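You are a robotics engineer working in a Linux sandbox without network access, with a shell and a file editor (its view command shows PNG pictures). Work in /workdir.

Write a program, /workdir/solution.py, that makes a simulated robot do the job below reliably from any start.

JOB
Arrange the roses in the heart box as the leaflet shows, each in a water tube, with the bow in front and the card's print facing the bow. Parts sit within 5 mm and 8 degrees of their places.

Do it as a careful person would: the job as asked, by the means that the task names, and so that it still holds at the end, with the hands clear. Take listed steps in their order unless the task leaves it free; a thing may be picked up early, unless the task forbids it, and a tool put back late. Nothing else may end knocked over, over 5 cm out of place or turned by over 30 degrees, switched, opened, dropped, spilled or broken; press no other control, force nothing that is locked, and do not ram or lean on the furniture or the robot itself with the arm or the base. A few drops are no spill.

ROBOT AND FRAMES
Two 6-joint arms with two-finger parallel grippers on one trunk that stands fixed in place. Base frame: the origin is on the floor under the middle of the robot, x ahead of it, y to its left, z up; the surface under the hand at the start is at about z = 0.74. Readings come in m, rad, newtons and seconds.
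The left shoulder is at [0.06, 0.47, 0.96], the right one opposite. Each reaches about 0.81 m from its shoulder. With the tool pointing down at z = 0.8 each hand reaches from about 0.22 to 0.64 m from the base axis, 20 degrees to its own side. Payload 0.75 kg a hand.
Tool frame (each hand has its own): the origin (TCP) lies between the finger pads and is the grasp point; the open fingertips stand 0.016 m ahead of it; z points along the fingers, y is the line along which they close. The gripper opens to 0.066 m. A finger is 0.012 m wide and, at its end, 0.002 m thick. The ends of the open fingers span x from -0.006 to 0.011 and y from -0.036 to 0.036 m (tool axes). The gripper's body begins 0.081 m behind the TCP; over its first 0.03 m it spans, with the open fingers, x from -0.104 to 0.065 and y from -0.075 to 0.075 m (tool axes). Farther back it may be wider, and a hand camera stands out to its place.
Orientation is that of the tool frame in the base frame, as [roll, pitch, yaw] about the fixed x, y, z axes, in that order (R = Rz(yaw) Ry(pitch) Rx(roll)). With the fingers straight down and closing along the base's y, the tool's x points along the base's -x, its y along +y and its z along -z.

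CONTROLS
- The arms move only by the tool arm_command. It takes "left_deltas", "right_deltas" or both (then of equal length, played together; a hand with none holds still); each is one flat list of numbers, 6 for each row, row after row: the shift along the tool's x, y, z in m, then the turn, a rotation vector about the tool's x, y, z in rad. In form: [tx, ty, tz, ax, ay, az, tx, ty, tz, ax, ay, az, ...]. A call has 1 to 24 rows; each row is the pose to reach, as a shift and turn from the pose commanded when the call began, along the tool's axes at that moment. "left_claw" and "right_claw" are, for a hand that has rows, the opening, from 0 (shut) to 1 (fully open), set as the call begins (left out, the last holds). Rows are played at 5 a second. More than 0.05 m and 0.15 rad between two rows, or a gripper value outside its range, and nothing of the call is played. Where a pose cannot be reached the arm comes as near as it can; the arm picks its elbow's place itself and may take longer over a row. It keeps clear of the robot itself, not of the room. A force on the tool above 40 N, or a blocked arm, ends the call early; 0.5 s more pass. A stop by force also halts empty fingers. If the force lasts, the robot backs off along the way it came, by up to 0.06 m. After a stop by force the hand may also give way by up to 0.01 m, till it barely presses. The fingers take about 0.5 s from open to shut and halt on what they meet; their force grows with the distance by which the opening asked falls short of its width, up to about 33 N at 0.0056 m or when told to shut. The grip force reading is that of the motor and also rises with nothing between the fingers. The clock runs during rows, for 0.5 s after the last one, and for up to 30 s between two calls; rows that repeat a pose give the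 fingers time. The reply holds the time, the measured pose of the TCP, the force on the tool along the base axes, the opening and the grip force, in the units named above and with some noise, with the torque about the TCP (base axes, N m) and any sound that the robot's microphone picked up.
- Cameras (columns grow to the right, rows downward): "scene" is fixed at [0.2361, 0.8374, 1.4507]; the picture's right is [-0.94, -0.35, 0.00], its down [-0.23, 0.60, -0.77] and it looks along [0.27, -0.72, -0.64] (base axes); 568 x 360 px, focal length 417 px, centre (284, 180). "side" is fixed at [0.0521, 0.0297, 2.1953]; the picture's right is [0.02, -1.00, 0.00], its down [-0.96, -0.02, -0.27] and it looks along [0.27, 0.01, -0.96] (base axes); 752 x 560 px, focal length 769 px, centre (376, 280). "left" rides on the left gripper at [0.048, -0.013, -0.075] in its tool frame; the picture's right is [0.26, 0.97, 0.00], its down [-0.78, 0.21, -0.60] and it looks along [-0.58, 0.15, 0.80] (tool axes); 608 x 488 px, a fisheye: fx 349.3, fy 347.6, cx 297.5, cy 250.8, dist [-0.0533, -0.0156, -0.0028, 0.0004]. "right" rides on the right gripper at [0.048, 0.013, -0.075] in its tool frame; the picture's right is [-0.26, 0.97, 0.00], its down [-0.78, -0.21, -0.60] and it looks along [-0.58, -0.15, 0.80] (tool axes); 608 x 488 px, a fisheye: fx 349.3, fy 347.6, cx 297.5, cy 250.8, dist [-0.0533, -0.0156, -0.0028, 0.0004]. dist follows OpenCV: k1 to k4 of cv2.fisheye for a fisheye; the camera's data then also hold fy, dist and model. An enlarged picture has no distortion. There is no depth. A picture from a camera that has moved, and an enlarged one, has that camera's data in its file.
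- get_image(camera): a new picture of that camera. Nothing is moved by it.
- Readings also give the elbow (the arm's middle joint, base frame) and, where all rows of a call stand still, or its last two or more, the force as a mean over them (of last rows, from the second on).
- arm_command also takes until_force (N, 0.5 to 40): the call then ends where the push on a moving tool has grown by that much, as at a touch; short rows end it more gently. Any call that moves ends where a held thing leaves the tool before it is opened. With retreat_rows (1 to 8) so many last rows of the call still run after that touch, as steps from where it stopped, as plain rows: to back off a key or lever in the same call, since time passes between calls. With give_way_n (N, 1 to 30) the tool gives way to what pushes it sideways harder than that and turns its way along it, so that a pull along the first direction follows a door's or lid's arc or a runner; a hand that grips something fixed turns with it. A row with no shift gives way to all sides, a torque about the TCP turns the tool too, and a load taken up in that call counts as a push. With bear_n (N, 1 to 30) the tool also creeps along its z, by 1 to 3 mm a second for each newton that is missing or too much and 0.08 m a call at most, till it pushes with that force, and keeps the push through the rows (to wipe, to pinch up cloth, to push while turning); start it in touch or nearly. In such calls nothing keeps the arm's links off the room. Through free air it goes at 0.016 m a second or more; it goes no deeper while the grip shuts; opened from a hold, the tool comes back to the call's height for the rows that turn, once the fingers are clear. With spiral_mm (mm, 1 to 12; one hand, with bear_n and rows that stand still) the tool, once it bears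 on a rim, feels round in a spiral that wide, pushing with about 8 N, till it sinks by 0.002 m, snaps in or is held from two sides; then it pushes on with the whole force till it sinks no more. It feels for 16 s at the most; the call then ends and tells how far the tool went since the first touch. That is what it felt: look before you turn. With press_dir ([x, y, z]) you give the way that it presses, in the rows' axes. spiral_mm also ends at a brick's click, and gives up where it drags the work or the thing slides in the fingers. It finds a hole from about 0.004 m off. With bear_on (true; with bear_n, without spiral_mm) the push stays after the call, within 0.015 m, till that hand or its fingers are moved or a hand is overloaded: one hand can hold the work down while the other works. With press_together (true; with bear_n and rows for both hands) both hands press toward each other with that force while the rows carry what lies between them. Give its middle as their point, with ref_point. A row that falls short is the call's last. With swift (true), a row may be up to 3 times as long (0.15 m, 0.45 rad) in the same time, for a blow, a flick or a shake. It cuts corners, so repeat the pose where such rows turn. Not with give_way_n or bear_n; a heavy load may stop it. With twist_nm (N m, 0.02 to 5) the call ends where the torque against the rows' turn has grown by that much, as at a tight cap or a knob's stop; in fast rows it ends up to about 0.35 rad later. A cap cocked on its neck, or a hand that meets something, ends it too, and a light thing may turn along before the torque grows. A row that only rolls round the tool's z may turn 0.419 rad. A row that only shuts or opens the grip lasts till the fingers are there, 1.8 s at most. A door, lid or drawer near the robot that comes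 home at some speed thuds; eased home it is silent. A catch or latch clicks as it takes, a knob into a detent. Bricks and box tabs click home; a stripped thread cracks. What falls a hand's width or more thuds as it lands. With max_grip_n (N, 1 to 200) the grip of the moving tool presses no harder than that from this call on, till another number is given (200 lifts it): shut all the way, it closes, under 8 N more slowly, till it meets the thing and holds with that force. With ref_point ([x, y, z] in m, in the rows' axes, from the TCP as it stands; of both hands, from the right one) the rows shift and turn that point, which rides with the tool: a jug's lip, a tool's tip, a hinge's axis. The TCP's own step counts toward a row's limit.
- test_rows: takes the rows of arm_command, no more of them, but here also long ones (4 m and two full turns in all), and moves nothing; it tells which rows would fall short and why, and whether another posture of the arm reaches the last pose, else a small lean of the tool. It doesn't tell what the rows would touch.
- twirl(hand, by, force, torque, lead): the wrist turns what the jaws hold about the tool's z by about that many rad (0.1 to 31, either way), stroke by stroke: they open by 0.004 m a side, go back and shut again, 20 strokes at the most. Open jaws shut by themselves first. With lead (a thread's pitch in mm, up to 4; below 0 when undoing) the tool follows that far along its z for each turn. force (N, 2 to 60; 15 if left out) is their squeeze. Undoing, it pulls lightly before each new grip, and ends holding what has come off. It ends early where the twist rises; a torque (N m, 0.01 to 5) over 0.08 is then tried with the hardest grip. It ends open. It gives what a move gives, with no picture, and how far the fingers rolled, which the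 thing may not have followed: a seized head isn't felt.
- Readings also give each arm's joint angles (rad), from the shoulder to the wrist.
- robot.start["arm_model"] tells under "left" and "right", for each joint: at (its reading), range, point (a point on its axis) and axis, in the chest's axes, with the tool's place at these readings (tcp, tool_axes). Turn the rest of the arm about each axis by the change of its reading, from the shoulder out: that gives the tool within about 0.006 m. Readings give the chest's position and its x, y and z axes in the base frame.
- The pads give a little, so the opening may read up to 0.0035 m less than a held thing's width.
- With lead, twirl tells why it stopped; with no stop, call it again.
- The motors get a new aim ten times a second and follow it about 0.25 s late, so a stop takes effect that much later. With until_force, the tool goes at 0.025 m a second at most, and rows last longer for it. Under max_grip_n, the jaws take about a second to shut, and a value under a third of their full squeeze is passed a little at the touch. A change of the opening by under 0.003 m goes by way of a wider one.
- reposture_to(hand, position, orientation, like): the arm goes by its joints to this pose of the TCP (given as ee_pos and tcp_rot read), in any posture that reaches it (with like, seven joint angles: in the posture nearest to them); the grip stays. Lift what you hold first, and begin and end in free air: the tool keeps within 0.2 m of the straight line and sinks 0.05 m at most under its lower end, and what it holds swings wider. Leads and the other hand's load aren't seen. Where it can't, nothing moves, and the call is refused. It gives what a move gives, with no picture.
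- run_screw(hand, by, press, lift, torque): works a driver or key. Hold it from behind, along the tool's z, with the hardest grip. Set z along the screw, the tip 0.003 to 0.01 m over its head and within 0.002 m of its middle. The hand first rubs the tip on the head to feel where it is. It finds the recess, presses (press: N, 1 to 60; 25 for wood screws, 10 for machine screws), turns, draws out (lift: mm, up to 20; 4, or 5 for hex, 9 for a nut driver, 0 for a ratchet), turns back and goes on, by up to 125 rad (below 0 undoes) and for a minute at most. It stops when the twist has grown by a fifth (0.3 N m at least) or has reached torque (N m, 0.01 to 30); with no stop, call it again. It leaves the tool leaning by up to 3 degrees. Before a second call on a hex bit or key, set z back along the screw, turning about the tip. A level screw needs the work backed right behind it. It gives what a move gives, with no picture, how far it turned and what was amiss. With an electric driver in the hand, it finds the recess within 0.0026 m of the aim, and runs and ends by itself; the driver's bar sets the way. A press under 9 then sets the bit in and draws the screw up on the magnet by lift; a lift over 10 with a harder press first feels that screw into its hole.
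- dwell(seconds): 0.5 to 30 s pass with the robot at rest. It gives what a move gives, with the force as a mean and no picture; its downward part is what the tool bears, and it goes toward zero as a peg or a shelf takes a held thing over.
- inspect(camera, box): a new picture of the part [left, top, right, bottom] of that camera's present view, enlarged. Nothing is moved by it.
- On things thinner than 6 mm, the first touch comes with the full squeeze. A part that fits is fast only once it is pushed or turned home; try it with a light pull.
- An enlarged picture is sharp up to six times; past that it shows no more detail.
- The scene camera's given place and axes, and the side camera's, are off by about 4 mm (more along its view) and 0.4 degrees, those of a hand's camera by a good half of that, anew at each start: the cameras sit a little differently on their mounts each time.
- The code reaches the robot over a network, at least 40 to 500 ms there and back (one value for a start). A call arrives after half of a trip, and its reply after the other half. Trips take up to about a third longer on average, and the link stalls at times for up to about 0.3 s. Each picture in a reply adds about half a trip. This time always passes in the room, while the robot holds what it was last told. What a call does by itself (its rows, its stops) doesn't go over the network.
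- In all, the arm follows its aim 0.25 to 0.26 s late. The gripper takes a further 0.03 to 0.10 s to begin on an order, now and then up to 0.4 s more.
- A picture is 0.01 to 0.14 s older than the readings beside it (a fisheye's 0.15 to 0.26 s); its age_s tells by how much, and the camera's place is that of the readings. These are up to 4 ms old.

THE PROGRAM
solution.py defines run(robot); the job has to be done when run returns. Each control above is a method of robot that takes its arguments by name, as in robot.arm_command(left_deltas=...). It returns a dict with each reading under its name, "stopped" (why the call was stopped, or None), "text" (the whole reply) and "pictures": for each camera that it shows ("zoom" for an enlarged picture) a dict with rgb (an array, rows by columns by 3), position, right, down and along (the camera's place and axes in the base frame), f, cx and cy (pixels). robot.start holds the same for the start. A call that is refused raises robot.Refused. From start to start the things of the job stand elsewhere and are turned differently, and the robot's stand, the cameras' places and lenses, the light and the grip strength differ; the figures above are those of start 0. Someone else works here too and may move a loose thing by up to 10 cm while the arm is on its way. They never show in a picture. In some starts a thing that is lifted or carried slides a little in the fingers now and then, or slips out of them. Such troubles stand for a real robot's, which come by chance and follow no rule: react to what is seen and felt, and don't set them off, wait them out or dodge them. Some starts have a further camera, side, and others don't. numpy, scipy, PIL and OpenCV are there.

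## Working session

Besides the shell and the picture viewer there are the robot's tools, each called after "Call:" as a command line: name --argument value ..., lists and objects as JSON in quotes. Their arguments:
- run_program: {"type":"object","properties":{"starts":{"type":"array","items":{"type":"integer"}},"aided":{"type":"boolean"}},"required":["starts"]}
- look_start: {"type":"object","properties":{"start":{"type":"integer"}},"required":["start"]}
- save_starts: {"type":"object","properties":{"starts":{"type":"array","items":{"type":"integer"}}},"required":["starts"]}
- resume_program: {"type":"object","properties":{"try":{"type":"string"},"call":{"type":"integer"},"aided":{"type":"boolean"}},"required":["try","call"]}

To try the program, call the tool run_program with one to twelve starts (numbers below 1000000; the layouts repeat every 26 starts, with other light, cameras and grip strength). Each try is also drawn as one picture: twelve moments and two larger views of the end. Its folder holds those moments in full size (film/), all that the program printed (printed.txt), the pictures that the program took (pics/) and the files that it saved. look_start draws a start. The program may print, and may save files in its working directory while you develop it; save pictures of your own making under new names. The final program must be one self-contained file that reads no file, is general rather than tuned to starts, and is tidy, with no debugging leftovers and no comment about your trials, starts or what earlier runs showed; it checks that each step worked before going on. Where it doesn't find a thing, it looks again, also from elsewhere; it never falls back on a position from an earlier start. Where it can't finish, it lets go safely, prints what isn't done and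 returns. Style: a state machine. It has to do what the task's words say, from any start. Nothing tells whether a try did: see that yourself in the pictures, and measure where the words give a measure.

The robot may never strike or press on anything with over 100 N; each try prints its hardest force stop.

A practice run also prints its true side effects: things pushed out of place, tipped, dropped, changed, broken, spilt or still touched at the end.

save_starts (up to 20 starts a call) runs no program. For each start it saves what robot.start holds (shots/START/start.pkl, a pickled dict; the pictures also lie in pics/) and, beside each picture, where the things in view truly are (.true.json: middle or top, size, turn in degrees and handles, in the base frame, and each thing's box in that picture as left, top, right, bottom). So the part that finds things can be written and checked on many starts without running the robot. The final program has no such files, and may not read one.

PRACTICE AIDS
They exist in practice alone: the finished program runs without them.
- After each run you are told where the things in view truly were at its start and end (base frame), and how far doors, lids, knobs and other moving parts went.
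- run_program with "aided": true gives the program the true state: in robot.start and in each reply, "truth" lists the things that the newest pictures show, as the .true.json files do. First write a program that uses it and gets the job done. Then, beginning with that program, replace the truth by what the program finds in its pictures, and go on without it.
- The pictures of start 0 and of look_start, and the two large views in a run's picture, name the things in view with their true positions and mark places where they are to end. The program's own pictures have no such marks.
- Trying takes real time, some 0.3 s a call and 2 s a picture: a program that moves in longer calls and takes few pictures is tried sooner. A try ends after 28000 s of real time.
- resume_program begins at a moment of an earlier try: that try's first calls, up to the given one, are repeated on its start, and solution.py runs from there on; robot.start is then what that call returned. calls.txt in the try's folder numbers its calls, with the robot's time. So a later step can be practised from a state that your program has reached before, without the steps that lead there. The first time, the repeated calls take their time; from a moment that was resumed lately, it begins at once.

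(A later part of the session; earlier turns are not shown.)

View /workdir/out/a.png

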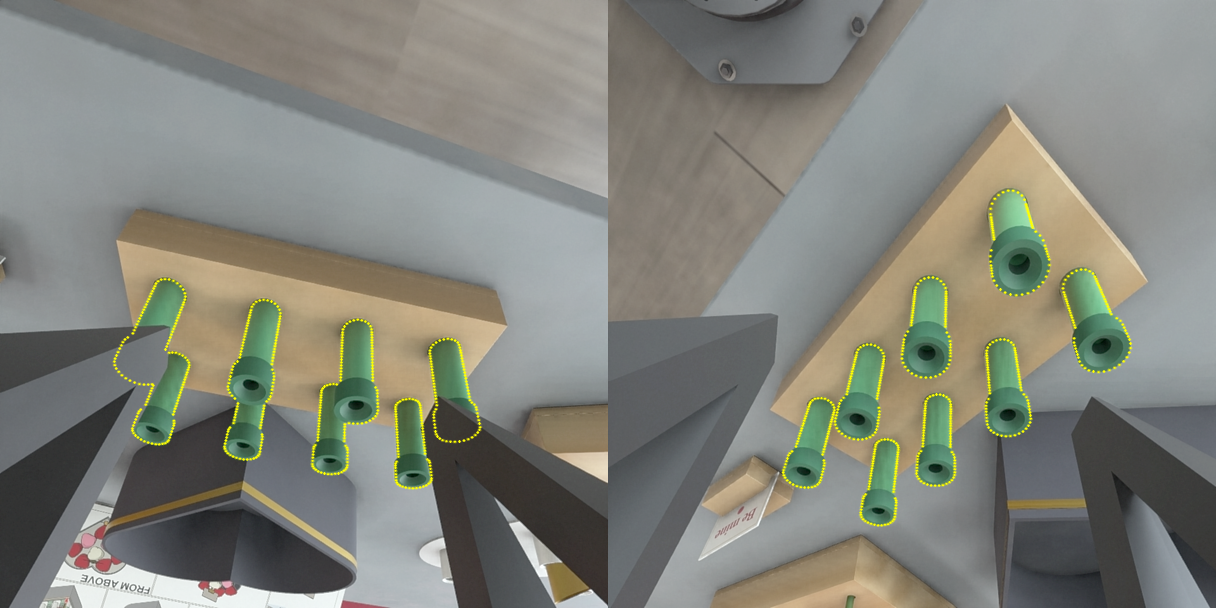

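View /workdir/out/b.png

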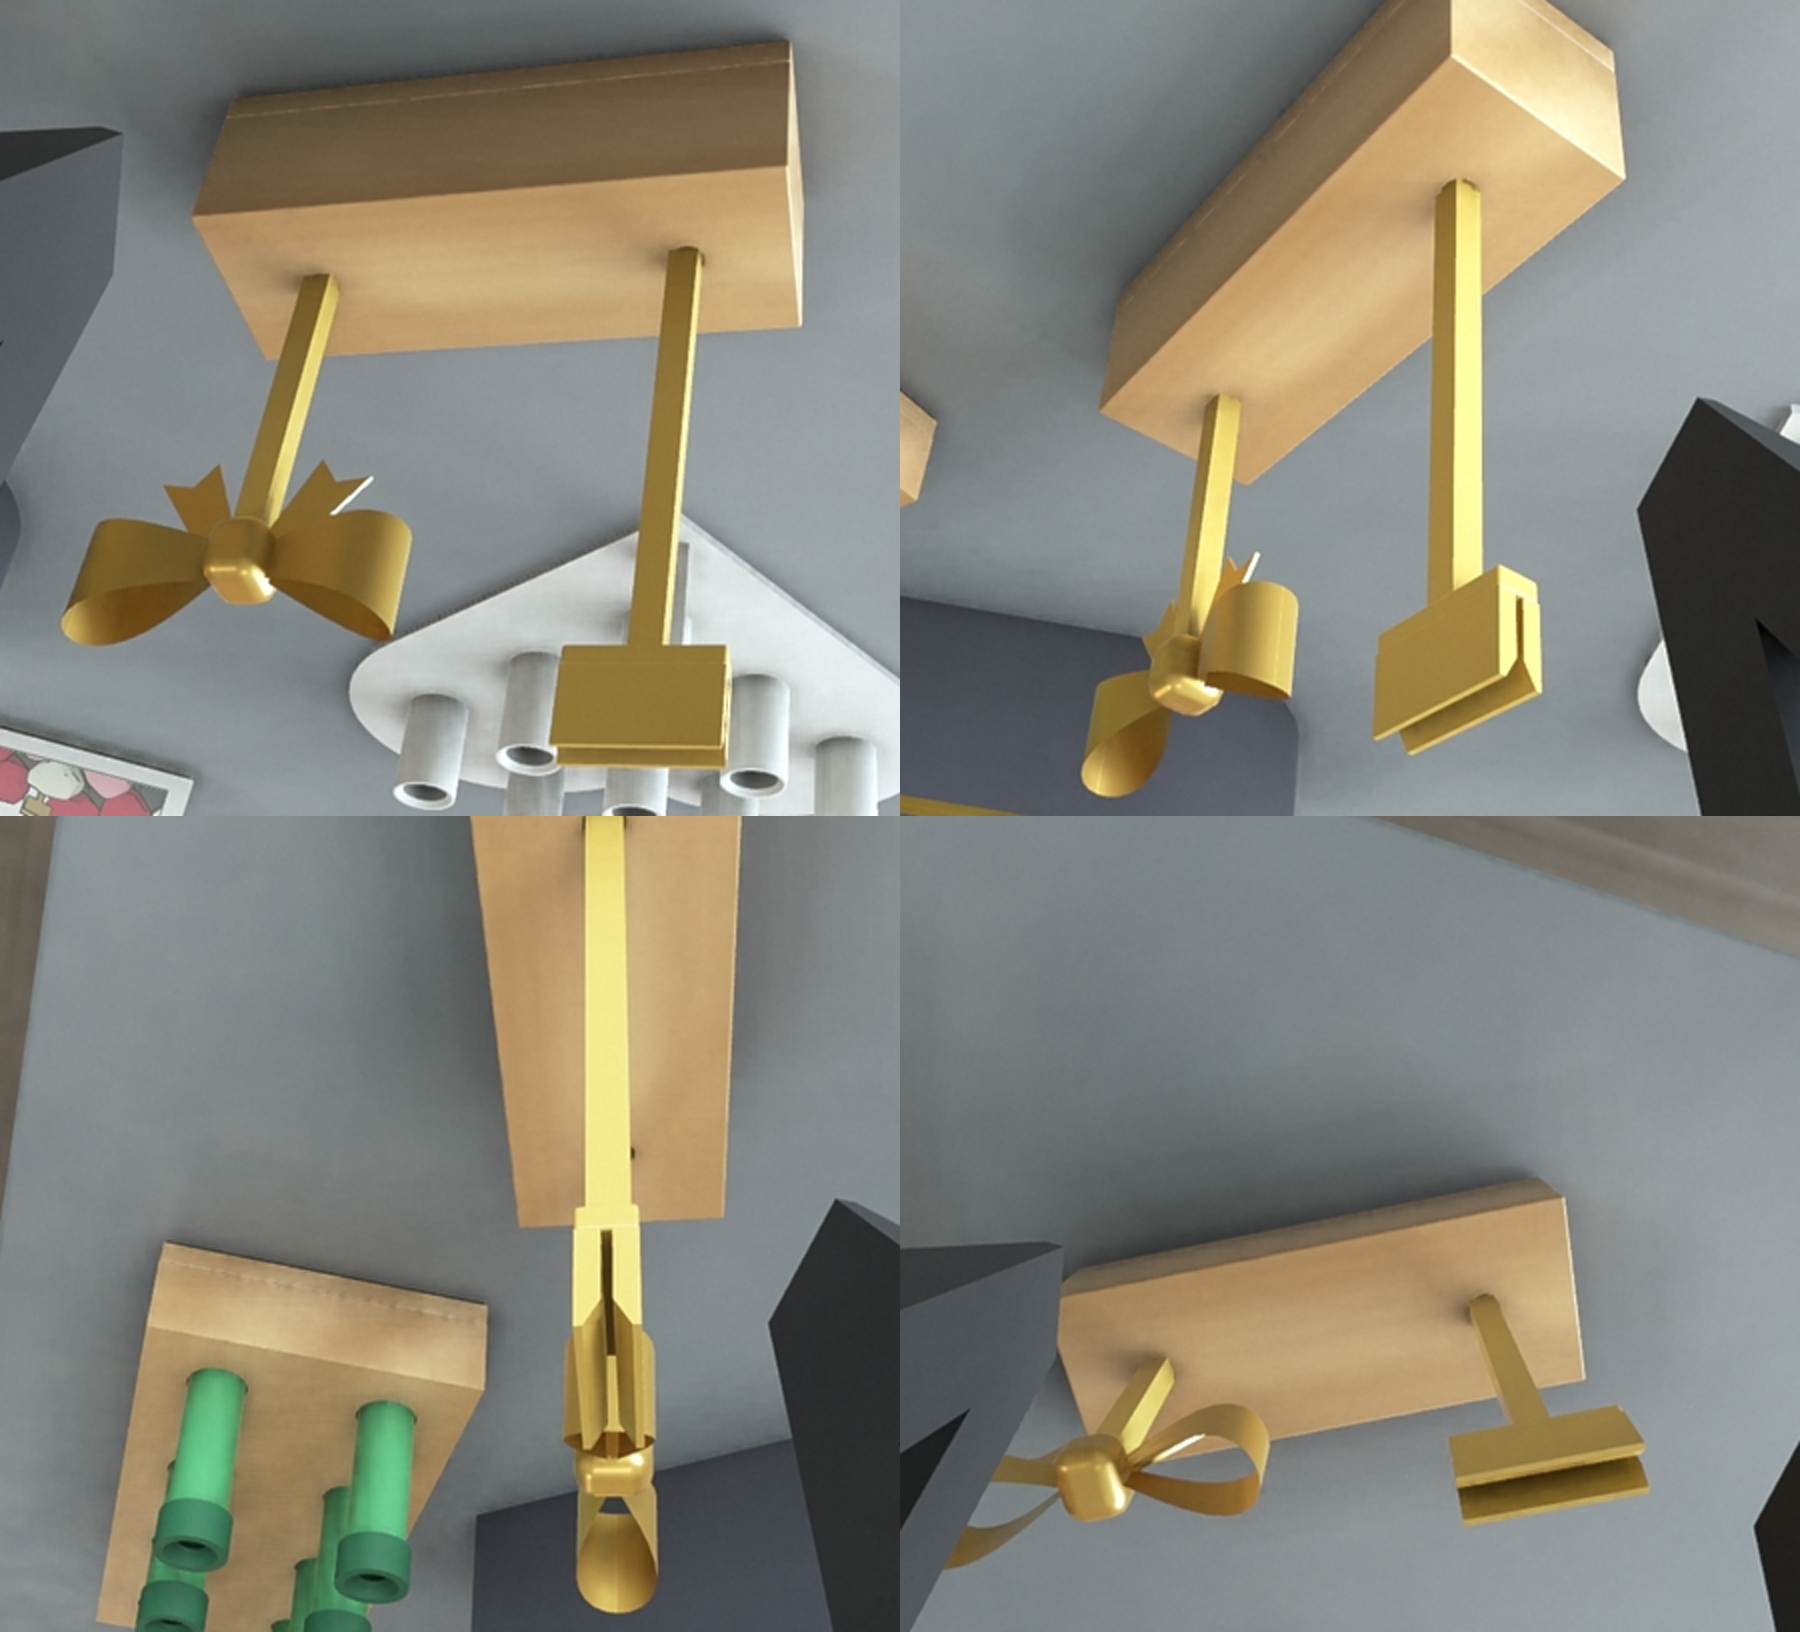

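```bash
cd /workdir && ls -la . src dev && cat src/a_geometry.py src/a_parts.py
```

```text
.:
total 52
drwxr-xr-x  9 agent agent 4096 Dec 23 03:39 .
drwxr-xr-x 22 root  root  4096 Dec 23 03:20 ..
drwxr-xr-x  2 agent agent 4096 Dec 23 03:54 dev
drwxr-xr-x  2 agent agent 4096 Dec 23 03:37 out
drwxr-xr-x  2 agent agent 4096 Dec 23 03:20 pics
drwxr-xr-x 18 agent agent 4096 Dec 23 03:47 runs
drwxr-xr-x 28 agent agent 4096 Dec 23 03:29 shots
-rw-r--r--  1 agent agent 8866 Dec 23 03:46 solution.py
drwxr-xr-x  2 agent agent 4096 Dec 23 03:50 src
drwxr-xr-x  3 agent agent 4096 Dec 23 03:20 start0

dev:
total 72
drwxr-xr-x 2 agent agent 4096 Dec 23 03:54 .
drwxr-xr-x 9 agent agent 4096 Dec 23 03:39 ..
-rw-r--r-- 1 agent agent 5441 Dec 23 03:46 arm0.py
-rw-r--r-- 1 agent agent 1751 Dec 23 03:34 base0.py
-rw-r--r-- 1 agent agent  808 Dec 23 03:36 kin0.py
-rw-r--r-- 1 agent agent 2466 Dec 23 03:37 lib0.py
-rw-r--r-- 1 agent agent  904 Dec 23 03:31 montage.py
-rw-r--r-- 1 agent agent 1717 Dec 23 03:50 off.py
-rw-r--r-- 1 agent agent 2378 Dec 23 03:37 t1.py
-rw-r--r-- 1 agent agent 1015 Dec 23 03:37 t2.py
-rw-r--r-- 1 agent agent 1017 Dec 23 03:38 t3.py
-rw-r--r-- 1 agent agent  797 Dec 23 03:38 t4.py
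-rw-r--r-- 1 agent agent  546 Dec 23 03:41 t5.py
-rw-r--r-- 1 agent agent 3170 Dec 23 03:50 t6.py
-rw-r--r-- 1 agent agent  566 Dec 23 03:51 t7.py
-rw-r--r-- 1 agent agent 1778 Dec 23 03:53 t8.py
-rw-r--r-- 1 agent agent 2578 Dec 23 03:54 t9.py

src:
total 28
drwxr-xr-x 2 agent agent  4096 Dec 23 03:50 .
drwxr-xr-x 9 agent agent  4096 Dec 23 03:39 ..
-rw-r--r-- 1 agent agent  1670 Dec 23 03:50 a_geometry.py
-rw-r--r-- 1 agent agent  1758 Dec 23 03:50 a_parts.py
-rw-r--r-- 1 agent agent 12158 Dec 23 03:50 b_vision.py
from collections import namedtuple
from functools import cached_property

import numpy as np
import cv2
from scipy import ndimage
from scipy.optimize import least_squares
from scipy.spatial.transform import Rotation

MM = 1e-3
DEG = np.pi / 180
TABLE = 0.74
UP = np.array([0.0, 0.0, 1.0])
inv = np.linalg.inv
norm = np.linalg.norm


class Trouble(Exception):
    """A step did not come off."""


# ---------------------------------------------------------------- poses

def frame(shift=(0, 0, 0), turn=(0, 0, 0)):
    pose = np.eye(4)
    pose[:3, :3] = cv2.Rodrigues(np.array(turn, float))[0]
    pose[:3, 3] = shift
    return pose


def twist(pose):
    return np.r_[pose[:3, 3], Rotation.from_matrix(pose[:3, :3]).as_rotvec()]


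def flat(x, y, yaw=0.0, z=TABLE):
    return frame((x, y, z), (0, 0, yaw))


def carry(pose, points):
    return np.asarray(points) @ pose[:3, :3].T + pose[:3, 3]


def shifted(pose, shift):
    return frame(shift) @ pose


def at_height(pose, z):
    return shifted(pose, UP * (z - pose[2, 3]))


def heading(vector):
    return np.arctan2(vector[1], vector[0])


def wrap(angle, period=2 * np.pi):
    return (angle + period / 2) % period - period / 2


def unit(vector):
    return vector / (norm(vector, axis=-1, keepdims=True) + 1e-12)


def swing(start, end):
    """The smallest turn that takes one direction to another."""
    axis = np.cross(start, end)
    return unit(axis) * np.arctan2(norm(axis), np.dot(start, end))


def tool_pose(point, yaw=0.0, tilt=0.0):
    """Fingers down, the camera facing `yaw`, the fingertips swung that way by `tilt`."""
    return frame(point, (0, 0, yaw)) @ frame(turn=(0, np.pi - tilt, 0))


# ---------------------------------------------------------------- the shapes of the parts

def circle(radius, z, centre=(0, 0), count=24):
    angle = np.arange(count) * 2 * np.pi / count
    return np.column_stack([centre[0] + radius * np.cos(angle), centre[1] + radius * np.sin(angle), np.full(count, z)])


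def cylinder(radius, low, high, centre=(0, 0)):
    return np.vstack([circle(radius, low, centre), circle(radius, high, centre)])


def rectangle(half_x, half_y, z):
    return np.array([[half_x, half_y, z], [-half_x, half_y, z], [-half_x, -half_y, z], [half_x, -half_y, z]])


def block(half_x, half_y, low, high):
    return np.vstack([rectangle(half_x, half_y, low), rectangle(half_x, half_y, high)])


def heart(radius, z, spacing=6 * MM):
    """A heart's outline about the middle socket; x runs from the point to the cleft."""
    angle = np.linspace(-np.arcsin(LOBE[1] / radius), 135 * DEG, 40)
    lobe = np.column_stack([LOBE[0] + radius * np.cos(angle), LOBE[1] + radius * np.sin(angle), np.full(40, z)])
    point = [LOBE[0] - LOBE[1] - radius * np.sqrt(2), 0, z]
    return resample(np.vstack([lobe, point, lobe[:0:-1] * [1, -1, 1]]), spacing)


def finger_solids(gap):
    """Slices of both fingers, in the tool's frame."""
    cuts = [np.array([[x, gap / 2 + y * MM, z * MM] for x in (-half * MM, half * MM) for y in (0, thick)])
            for z, half, thick in FINGER]
    return [np.vstack(pair) * [1, side, 1] for side in (1, -1) for pair in zip(cuts, cuts[1:])]


FINGER = [(16, 6, 2), (-4, 10.5, 12), (-24, 15, 22), (-44, 20, 32), (-56, 28, 36), (-75, 28, 38)]
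LOBE = np.array([-1.1, 46.2]) * MM
SOCKETS = np.array([[0, 0, 0], [-1, -1, 0], [-1, 1, 0], [1, -1, 0], [1, 1, 0], [0, -2, 0], [0, 2, 0], [-2, 0, 0]]) * 38.89 * MM
```

```bash
cd /workdir && cat src/b_vision.py
```

```text
# ---------------------------------------------------------------- pictures

class View:
    """A picture of a hand's camera, placed by that arm's present calibration."""

    def __init__(self, arm, picture):
        self.arm, self.gap, self.raw = arm, arm.gap, picture["rgb"]
        self.read = camera_pose(picture) @ inv(arm.given_mount)
        self.focal = np.array([picture["f"], picture.get("fy", picture["f"])])
        self.centre = np.array([picture["cx"], picture["cy"]]) - 0.5
        self.lens = picture["dist"] if picture.get("model") == "fisheye" else None
        self.size = np.array(self.raw.shape[1::-1])
        self.place()

    def place(self):
        self.tool = self.arm.corrected(self.read)
        self.pose = self.tool @ self.arm.mount
        self.eye = self.pose[:3, 3]

    def bend(self, angle):
        return 1 + sum(k * angle ** (2 * i + 2) for i, k in enumerate(self.lens))

    def project(self, points):
        local = (points - self.eye) @ self.pose[:3, :3]
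        if self.lens is None:
            return local[..., :2] / np.maximum(local[..., 2:], MM) * self.focal + self.centre
        radius = norm(local[..., :2], axis=-1, keepdims=True) + 1e-12
        angle = np.minimum(np.arctan2(radius, local[..., 2:]), 1.4)
        return local[..., :2] * (angle * self.bend(angle) / radius) * self.focal + self.centre

    def rays(self, pixels):
        plane = (np.asarray(pixels, float) - self.centre) / self.focal
        if self.lens is not None:
            angle = radius = np.clip(norm(plane, axis=-1, keepdims=True), 1e-9, 1.15)
            for _ in range(12):
                angle = radius / self.bend(angle)
            plane = unit(plane) * np.tan(angle)
        return unit(np.concatenate([plane, np.ones_like(plane[..., :1])], -1)) @ self.pose[:3, :3].T

    def on_level(self, pixels, z):
        rays = self.rays(pixels)
        return self.eye + rays * (z - self.eye[2]) / np.minimum(rays[..., 2:], -0.02)

    def scale(self, point):
        """Pixels to the metre at a point."""
        return self.focal[0] / norm(point - self.eye)

    def cover(self, solids):
        """The pixels that convex solids cover."""
        mask = np.zeros(self.raw.shape[:2], np.uint8)
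        for solid in solids:
            pixels = np.clip(self.project(solid), -9e3, 9e3).round().astype(np.int32)
            cv2.fillConvexPoly(mask, cv2.convexHull(pixels), 1)
        return mask

    @cached_property
    def clear(self):
        """1 where neither a finger nor the lens's rim hides the room."""
        hidden = self.cover(carry(self.tool, part) for part in finger_solids(self.gap))
        if self.lens is not None:
            rows, columns = np.indices(hidden.shape)
            hidden[np.hypot(columns - self.centre[0], rows - self.centre[1]) > 0.93 * self.focal[0]] = 1
        return 1 - cv2.dilate(hidden, disc(3 if self.arm.knows_fingers else 14)).astype(np.float32)

    @cached_property
    def rgb(self):
        return cv2.GaussianBlur(self.raw * self.arm.gains.astype(np.float32), (0, 0), 0.7)

    def blend(self, *weights):
        return self.rgb @ np.float32(weights) / (self.rgb.sum(2) + 45)

    @cached_property
    def colour(self):
        return np.log(self.rgb + 20)

    @cached_property
    def light(self):
        return np.log(self.rgb.mean(2) + 20)

    @cached_property
    def green(self):
        return np.clip(np.minimum(self.blend(-6, 6, 0), self.blend(0, 12, -12)), 0, 1)

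    @cached_property
    def gold(self):
        return np.clip(np.minimum(self.blend(-12, 21, -9), self.blend(8, -3, -5)), 0, 1)

    @cached_property
    def rosy(self):
        return np.clip(np.minimum(self.blend(7, -15, 8), self.blend(10, -10, 0)), 0, 1)

    @cached_property
    def warm(self):
        return np.clip(self.blend(7, 0, -7), 0, 1)


def camera_pose(picture):
    axes = np.array([picture["right"], picture["down"], picture["along"]]).T
    return frame(picture["position"], Rotation.from_matrix(axes).as_rotvec())


def disc(radius):
    reach = int(radius)
    return (np.hypot(*np.mgrid[-reach:reach + 1, -reach:reach + 1]) <= radius).astype(np.uint8)


def sample(image, pixels, outside=cv2.BORDER_CONSTANT):
    spots = np.float32(pixels)
    if spots.ndim == 2:
        return sample(image, spots[:, None], outside)[:, 0] if len(spots) else np.zeros(0)
    return cv2.remap(image, spots, None, cv2.INTER_LINEAR, borderMode=outside)


class Plan:
    """A square of the table as seen from straight above: rows along x, columns along y."""

    def __init__(self, centre, half, step):
        self.step = step
        ticks = np.arange(-half, half + step / 2, step)
        self.xy = np.dstack(np.meshgrid(centre[0] + ticks, centre[1] + ticks, indexing="ij"))

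    def level(self, view, image, z):
        """The image laid on the level z, and where that is in sight."""
        pixels = view.project(np.dstack([self.xy, np.full(self.xy.shape[:2], z)]))
        return sample(image, pixels, cv2.BORDER_REPLICATE), sample(view.clear, pixels)

    def mean(self, image, outer, inner=0.0):
        """Means over a disc or ring about each cell."""
        reach = int(outer / self.step) + 1
        radius = np.hypot(*np.mgrid[-reach:reach + 1, -reach:reach + 1])
        kernel = np.clip(outer / self.step - radius + 0.5, 0, 1)
        if inner:
            kernel -= np.clip(inner / self.step - radius + 0.5, 0, 1)
        return cv2.filter2D(image, -1, np.float32(kernel / kernel.sum()))

    def search(self, layers, yaws):
        """Where a pattern scores best. A layer is a score map and the pattern's points on it."""
        best = (-np.inf, None)
        size = len(self.xy)
        rim = int(max(norm(points[:, :2], axis=1).max() for _, points in layers) / self.step) + 2
        padded = [np.pad(score, rim) for score, _ in layers]
        for yaw in yaws:
            total = np.zeros((size, size), np.float32)
            for score, (_, points) in zip(padded, layers):
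                for i, j in (carry(flat(0, 0, yaw), points)[:, :2] / self.step).round().astype(int) + rim:
                    total += score[i:i + size, j:j + size]
            if total.max() > best[0]:
                best = total.max(), flat(*self.xy.reshape(-1, 2)[total.argmax()], yaw)
        return best[1], best[0] / sum(len(points) for _, points in layers)


# ---------------------------------------------------------------- fitting shapes to edges

Edges = namedtuple("Edges", "view image points normals")
Fit = namedtuple("Fit", "pose support count information")


def loop_edges(view, image, pose, loop):
    """The edge points of a closed curve, inside which the image is high."""
    pixels = view.project(carry(pose, loop))
    along = unit(np.roll(pixels, -1, 0) - np.roll(pixels, 1, 0))
    normals = along[:, ::-1] * [1, -1]
    return Edges(view, image, loop, normals * np.sign(np.sum(normals * (pixels - pixels.mean(0)))))


def line_edges(view, image, pose, start, end, count):
    points = np.linspace(start, end, count)
    along = unit(np.gradient(view.project(carry(pose, points)), axis=0))
    return Edges(view, image, points, along[:, ::-1] * [1, -1])


def outline_edges(view, image, pose, solids, spacing=2 * MM):
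    """The silhouette of a body made of convex solids, inside which the image is high."""
    eye = carry(inv(pose), view.eye)
    facing = frame(turn=swing(UP, unit(np.vstack(solids).mean(0) - eye)))[:3, :3]

    def picture(points):
        local = (points - eye) @ facing
        return np.float32(1e3 * local[:, :2] / local[:, 2:])

    hulls = [solid[cv2.convexHull(picture(solid), returnPoints=False)[:, 0]] for solid in solids]
    parts = []
    for hull in hulls:
        edges = loop_edges(view, image, pose, resample(hull, spacing))
        for other in (picture(other) for other in hulls if other is not hull):
            edges = only(edges, [cv2.pointPolygonTest(other, spot, True) < -3 for spot in picture(edges.points).tolist()])
        parts.append(edges)
    return Edges(view, image, np.vstack([e.points for e in parts]), np.vstack([e.normals for e in parts]))


def resample(loop, spacing):
    loop = np.vstack([loop, loop[:1]])
    length = np.r_[0, np.cumsum(norm(np.diff(loop, axis=0), axis=1))]
    marks = np.linspace(0, length[-1], max(8, int(length[-1] / spacing)), endpoint=False)
    return np.column_stack([np.interp(marks, length, column) for column in loop.T])


def only(edges, keep):
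    keep = np.array(keep, bool)
    return edges._replace(points=edges.points[keep], normals=edges.normals[keep])


def unhidden(edges, pose, hidden):
    return only(edges, sample(np.float32(hidden), edges.view.project(carry(pose, edges.points))) < 0.1)


def match_edges(edges, pose, reach, behind_fingers):
    """Looks across each edge point for the steepest fall of the image; gives the pixel and a weight."""
    view = edges.view
    pixels = view.project(carry(pose, edges.points))
    keep = np.all((pixels > 3) & (pixels < view.size - 4), axis=1)
    if behind_fingers:
        keep &= sample(view.clear, pixels) > 0.9
    edges, pixels = only(edges, keep), pixels[keep]
    if not keep.any():
        return edges, pixels, np.zeros(0)
    grain = np.sqrt(view.focal[0] / 350)
    count = int(max(2 * reach * view.scale(carry(pose, edges.points.mean(0))) / grain, 3)) + 4
    steps = np.arange(-count, count + 1) * grain / 2
    values = sample(edges.image, pixels[:, None] + edges.normals[:, None] * steps[:, None], cv2.BORDER_REPLICATE)
    fall = -2 * ndimage.gaussian_filter1d(values, 1.5, axis=1, order=1, mode="nearest")
    if fall.ndim == 3:
        fall = norm(fall, axis=2)
    peak = (fall[:, 3:-3] >= fall[:, 2:-4]) & (fall[:, 3:-3] > fall[:, 4:-2])
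    best = 3 + np.argmax(peak * (np.sqrt(np.maximum(fall, 0)) * (1 - 0.5 * abs(steps / steps[-1])))[:, 3:-3], axis=1)
    rows = np.arange(len(best))
    before, top, after = (fall[rows, best + k] for k in (-1, 0, 1))
    between = np.clip((after - before) / (2 * (2 * top - before - after) + 1e-9), -0.5, 0.5)
    found = pixels + edges.normals * (steps[best] + between * grain / 2)[:, None]
    return edges, found, np.clip(top / 0.04 - 0.25, 0, 1) * peak[rows, best - 3]


def fit_shape(shape, guess, slack, reaches=(5 * MM, 3 * MM, 1.5 * MM), behind_fingers=True):
    """Moves a pose till the edges shape(pose) lie on those of the pictures.

    slack is how far the guess may be off, as shifts and turns in its own axes.
    """
    slack = np.array(slack, float)
    free = np.flatnonzero(slack)
    state = np.zeros(6)
    support, count, information = 0.0, 0, np.zeros((6, 6))

    def posed(state):
        return guess @ frame(state[:3], state[3:])

    for reach in reaches:
        matches = [match_edges(edges, posed(state), reach, behind_fingers) for edges in shape(posed(state))]
        matches = [match for match in matches if len(match[2])]
        if not matches:
            return Fit(guess, 0.0, 0, information)
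        strength = np.concatenate([weights for _, _, weights in matches])
        pixel = np.concatenate([np.full(len(w), 1 / e.view.scale(carry(guess, e.points.mean(0)))) for e, _, w in matches])

        def misses(state):
            pose = posed(state)
            return pixel * np.concatenate([np.sum((e.view.project(carry(pose, e.points)) - found) * e.normals, 1)
                                           for e, found, _ in matches])

        noise = np.hypot(pixel, 0.3 * MM)
        for width in (1.0, 0.5, 0.25, 0.2):
            miss = misses(state)
            slope = np.column_stack([(misses(state + 1e-5 * np.eye(6)[k]) - miss) / 1e-5 for k in free])
            weights = strength / (1 + (miss / np.maximum(width * reach, 0.7 * pixel)) ** 2) ** 2 / noise ** 2
            information[np.ix_(free, free)] = slope.T @ (slope * weights[:, None])
            state[free] -= np.linalg.solve(information[np.ix_(free, free)] + np.diag(slack[free] ** -2),
                                           slope.T @ (weights * miss) + state[free] / slack[free] ** 2)
        support, count = np.mean(strength * (abs(misses(state)) < 1.5 * noise)), len(strength)
    return Fit(posed(state), support, count, information)
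```

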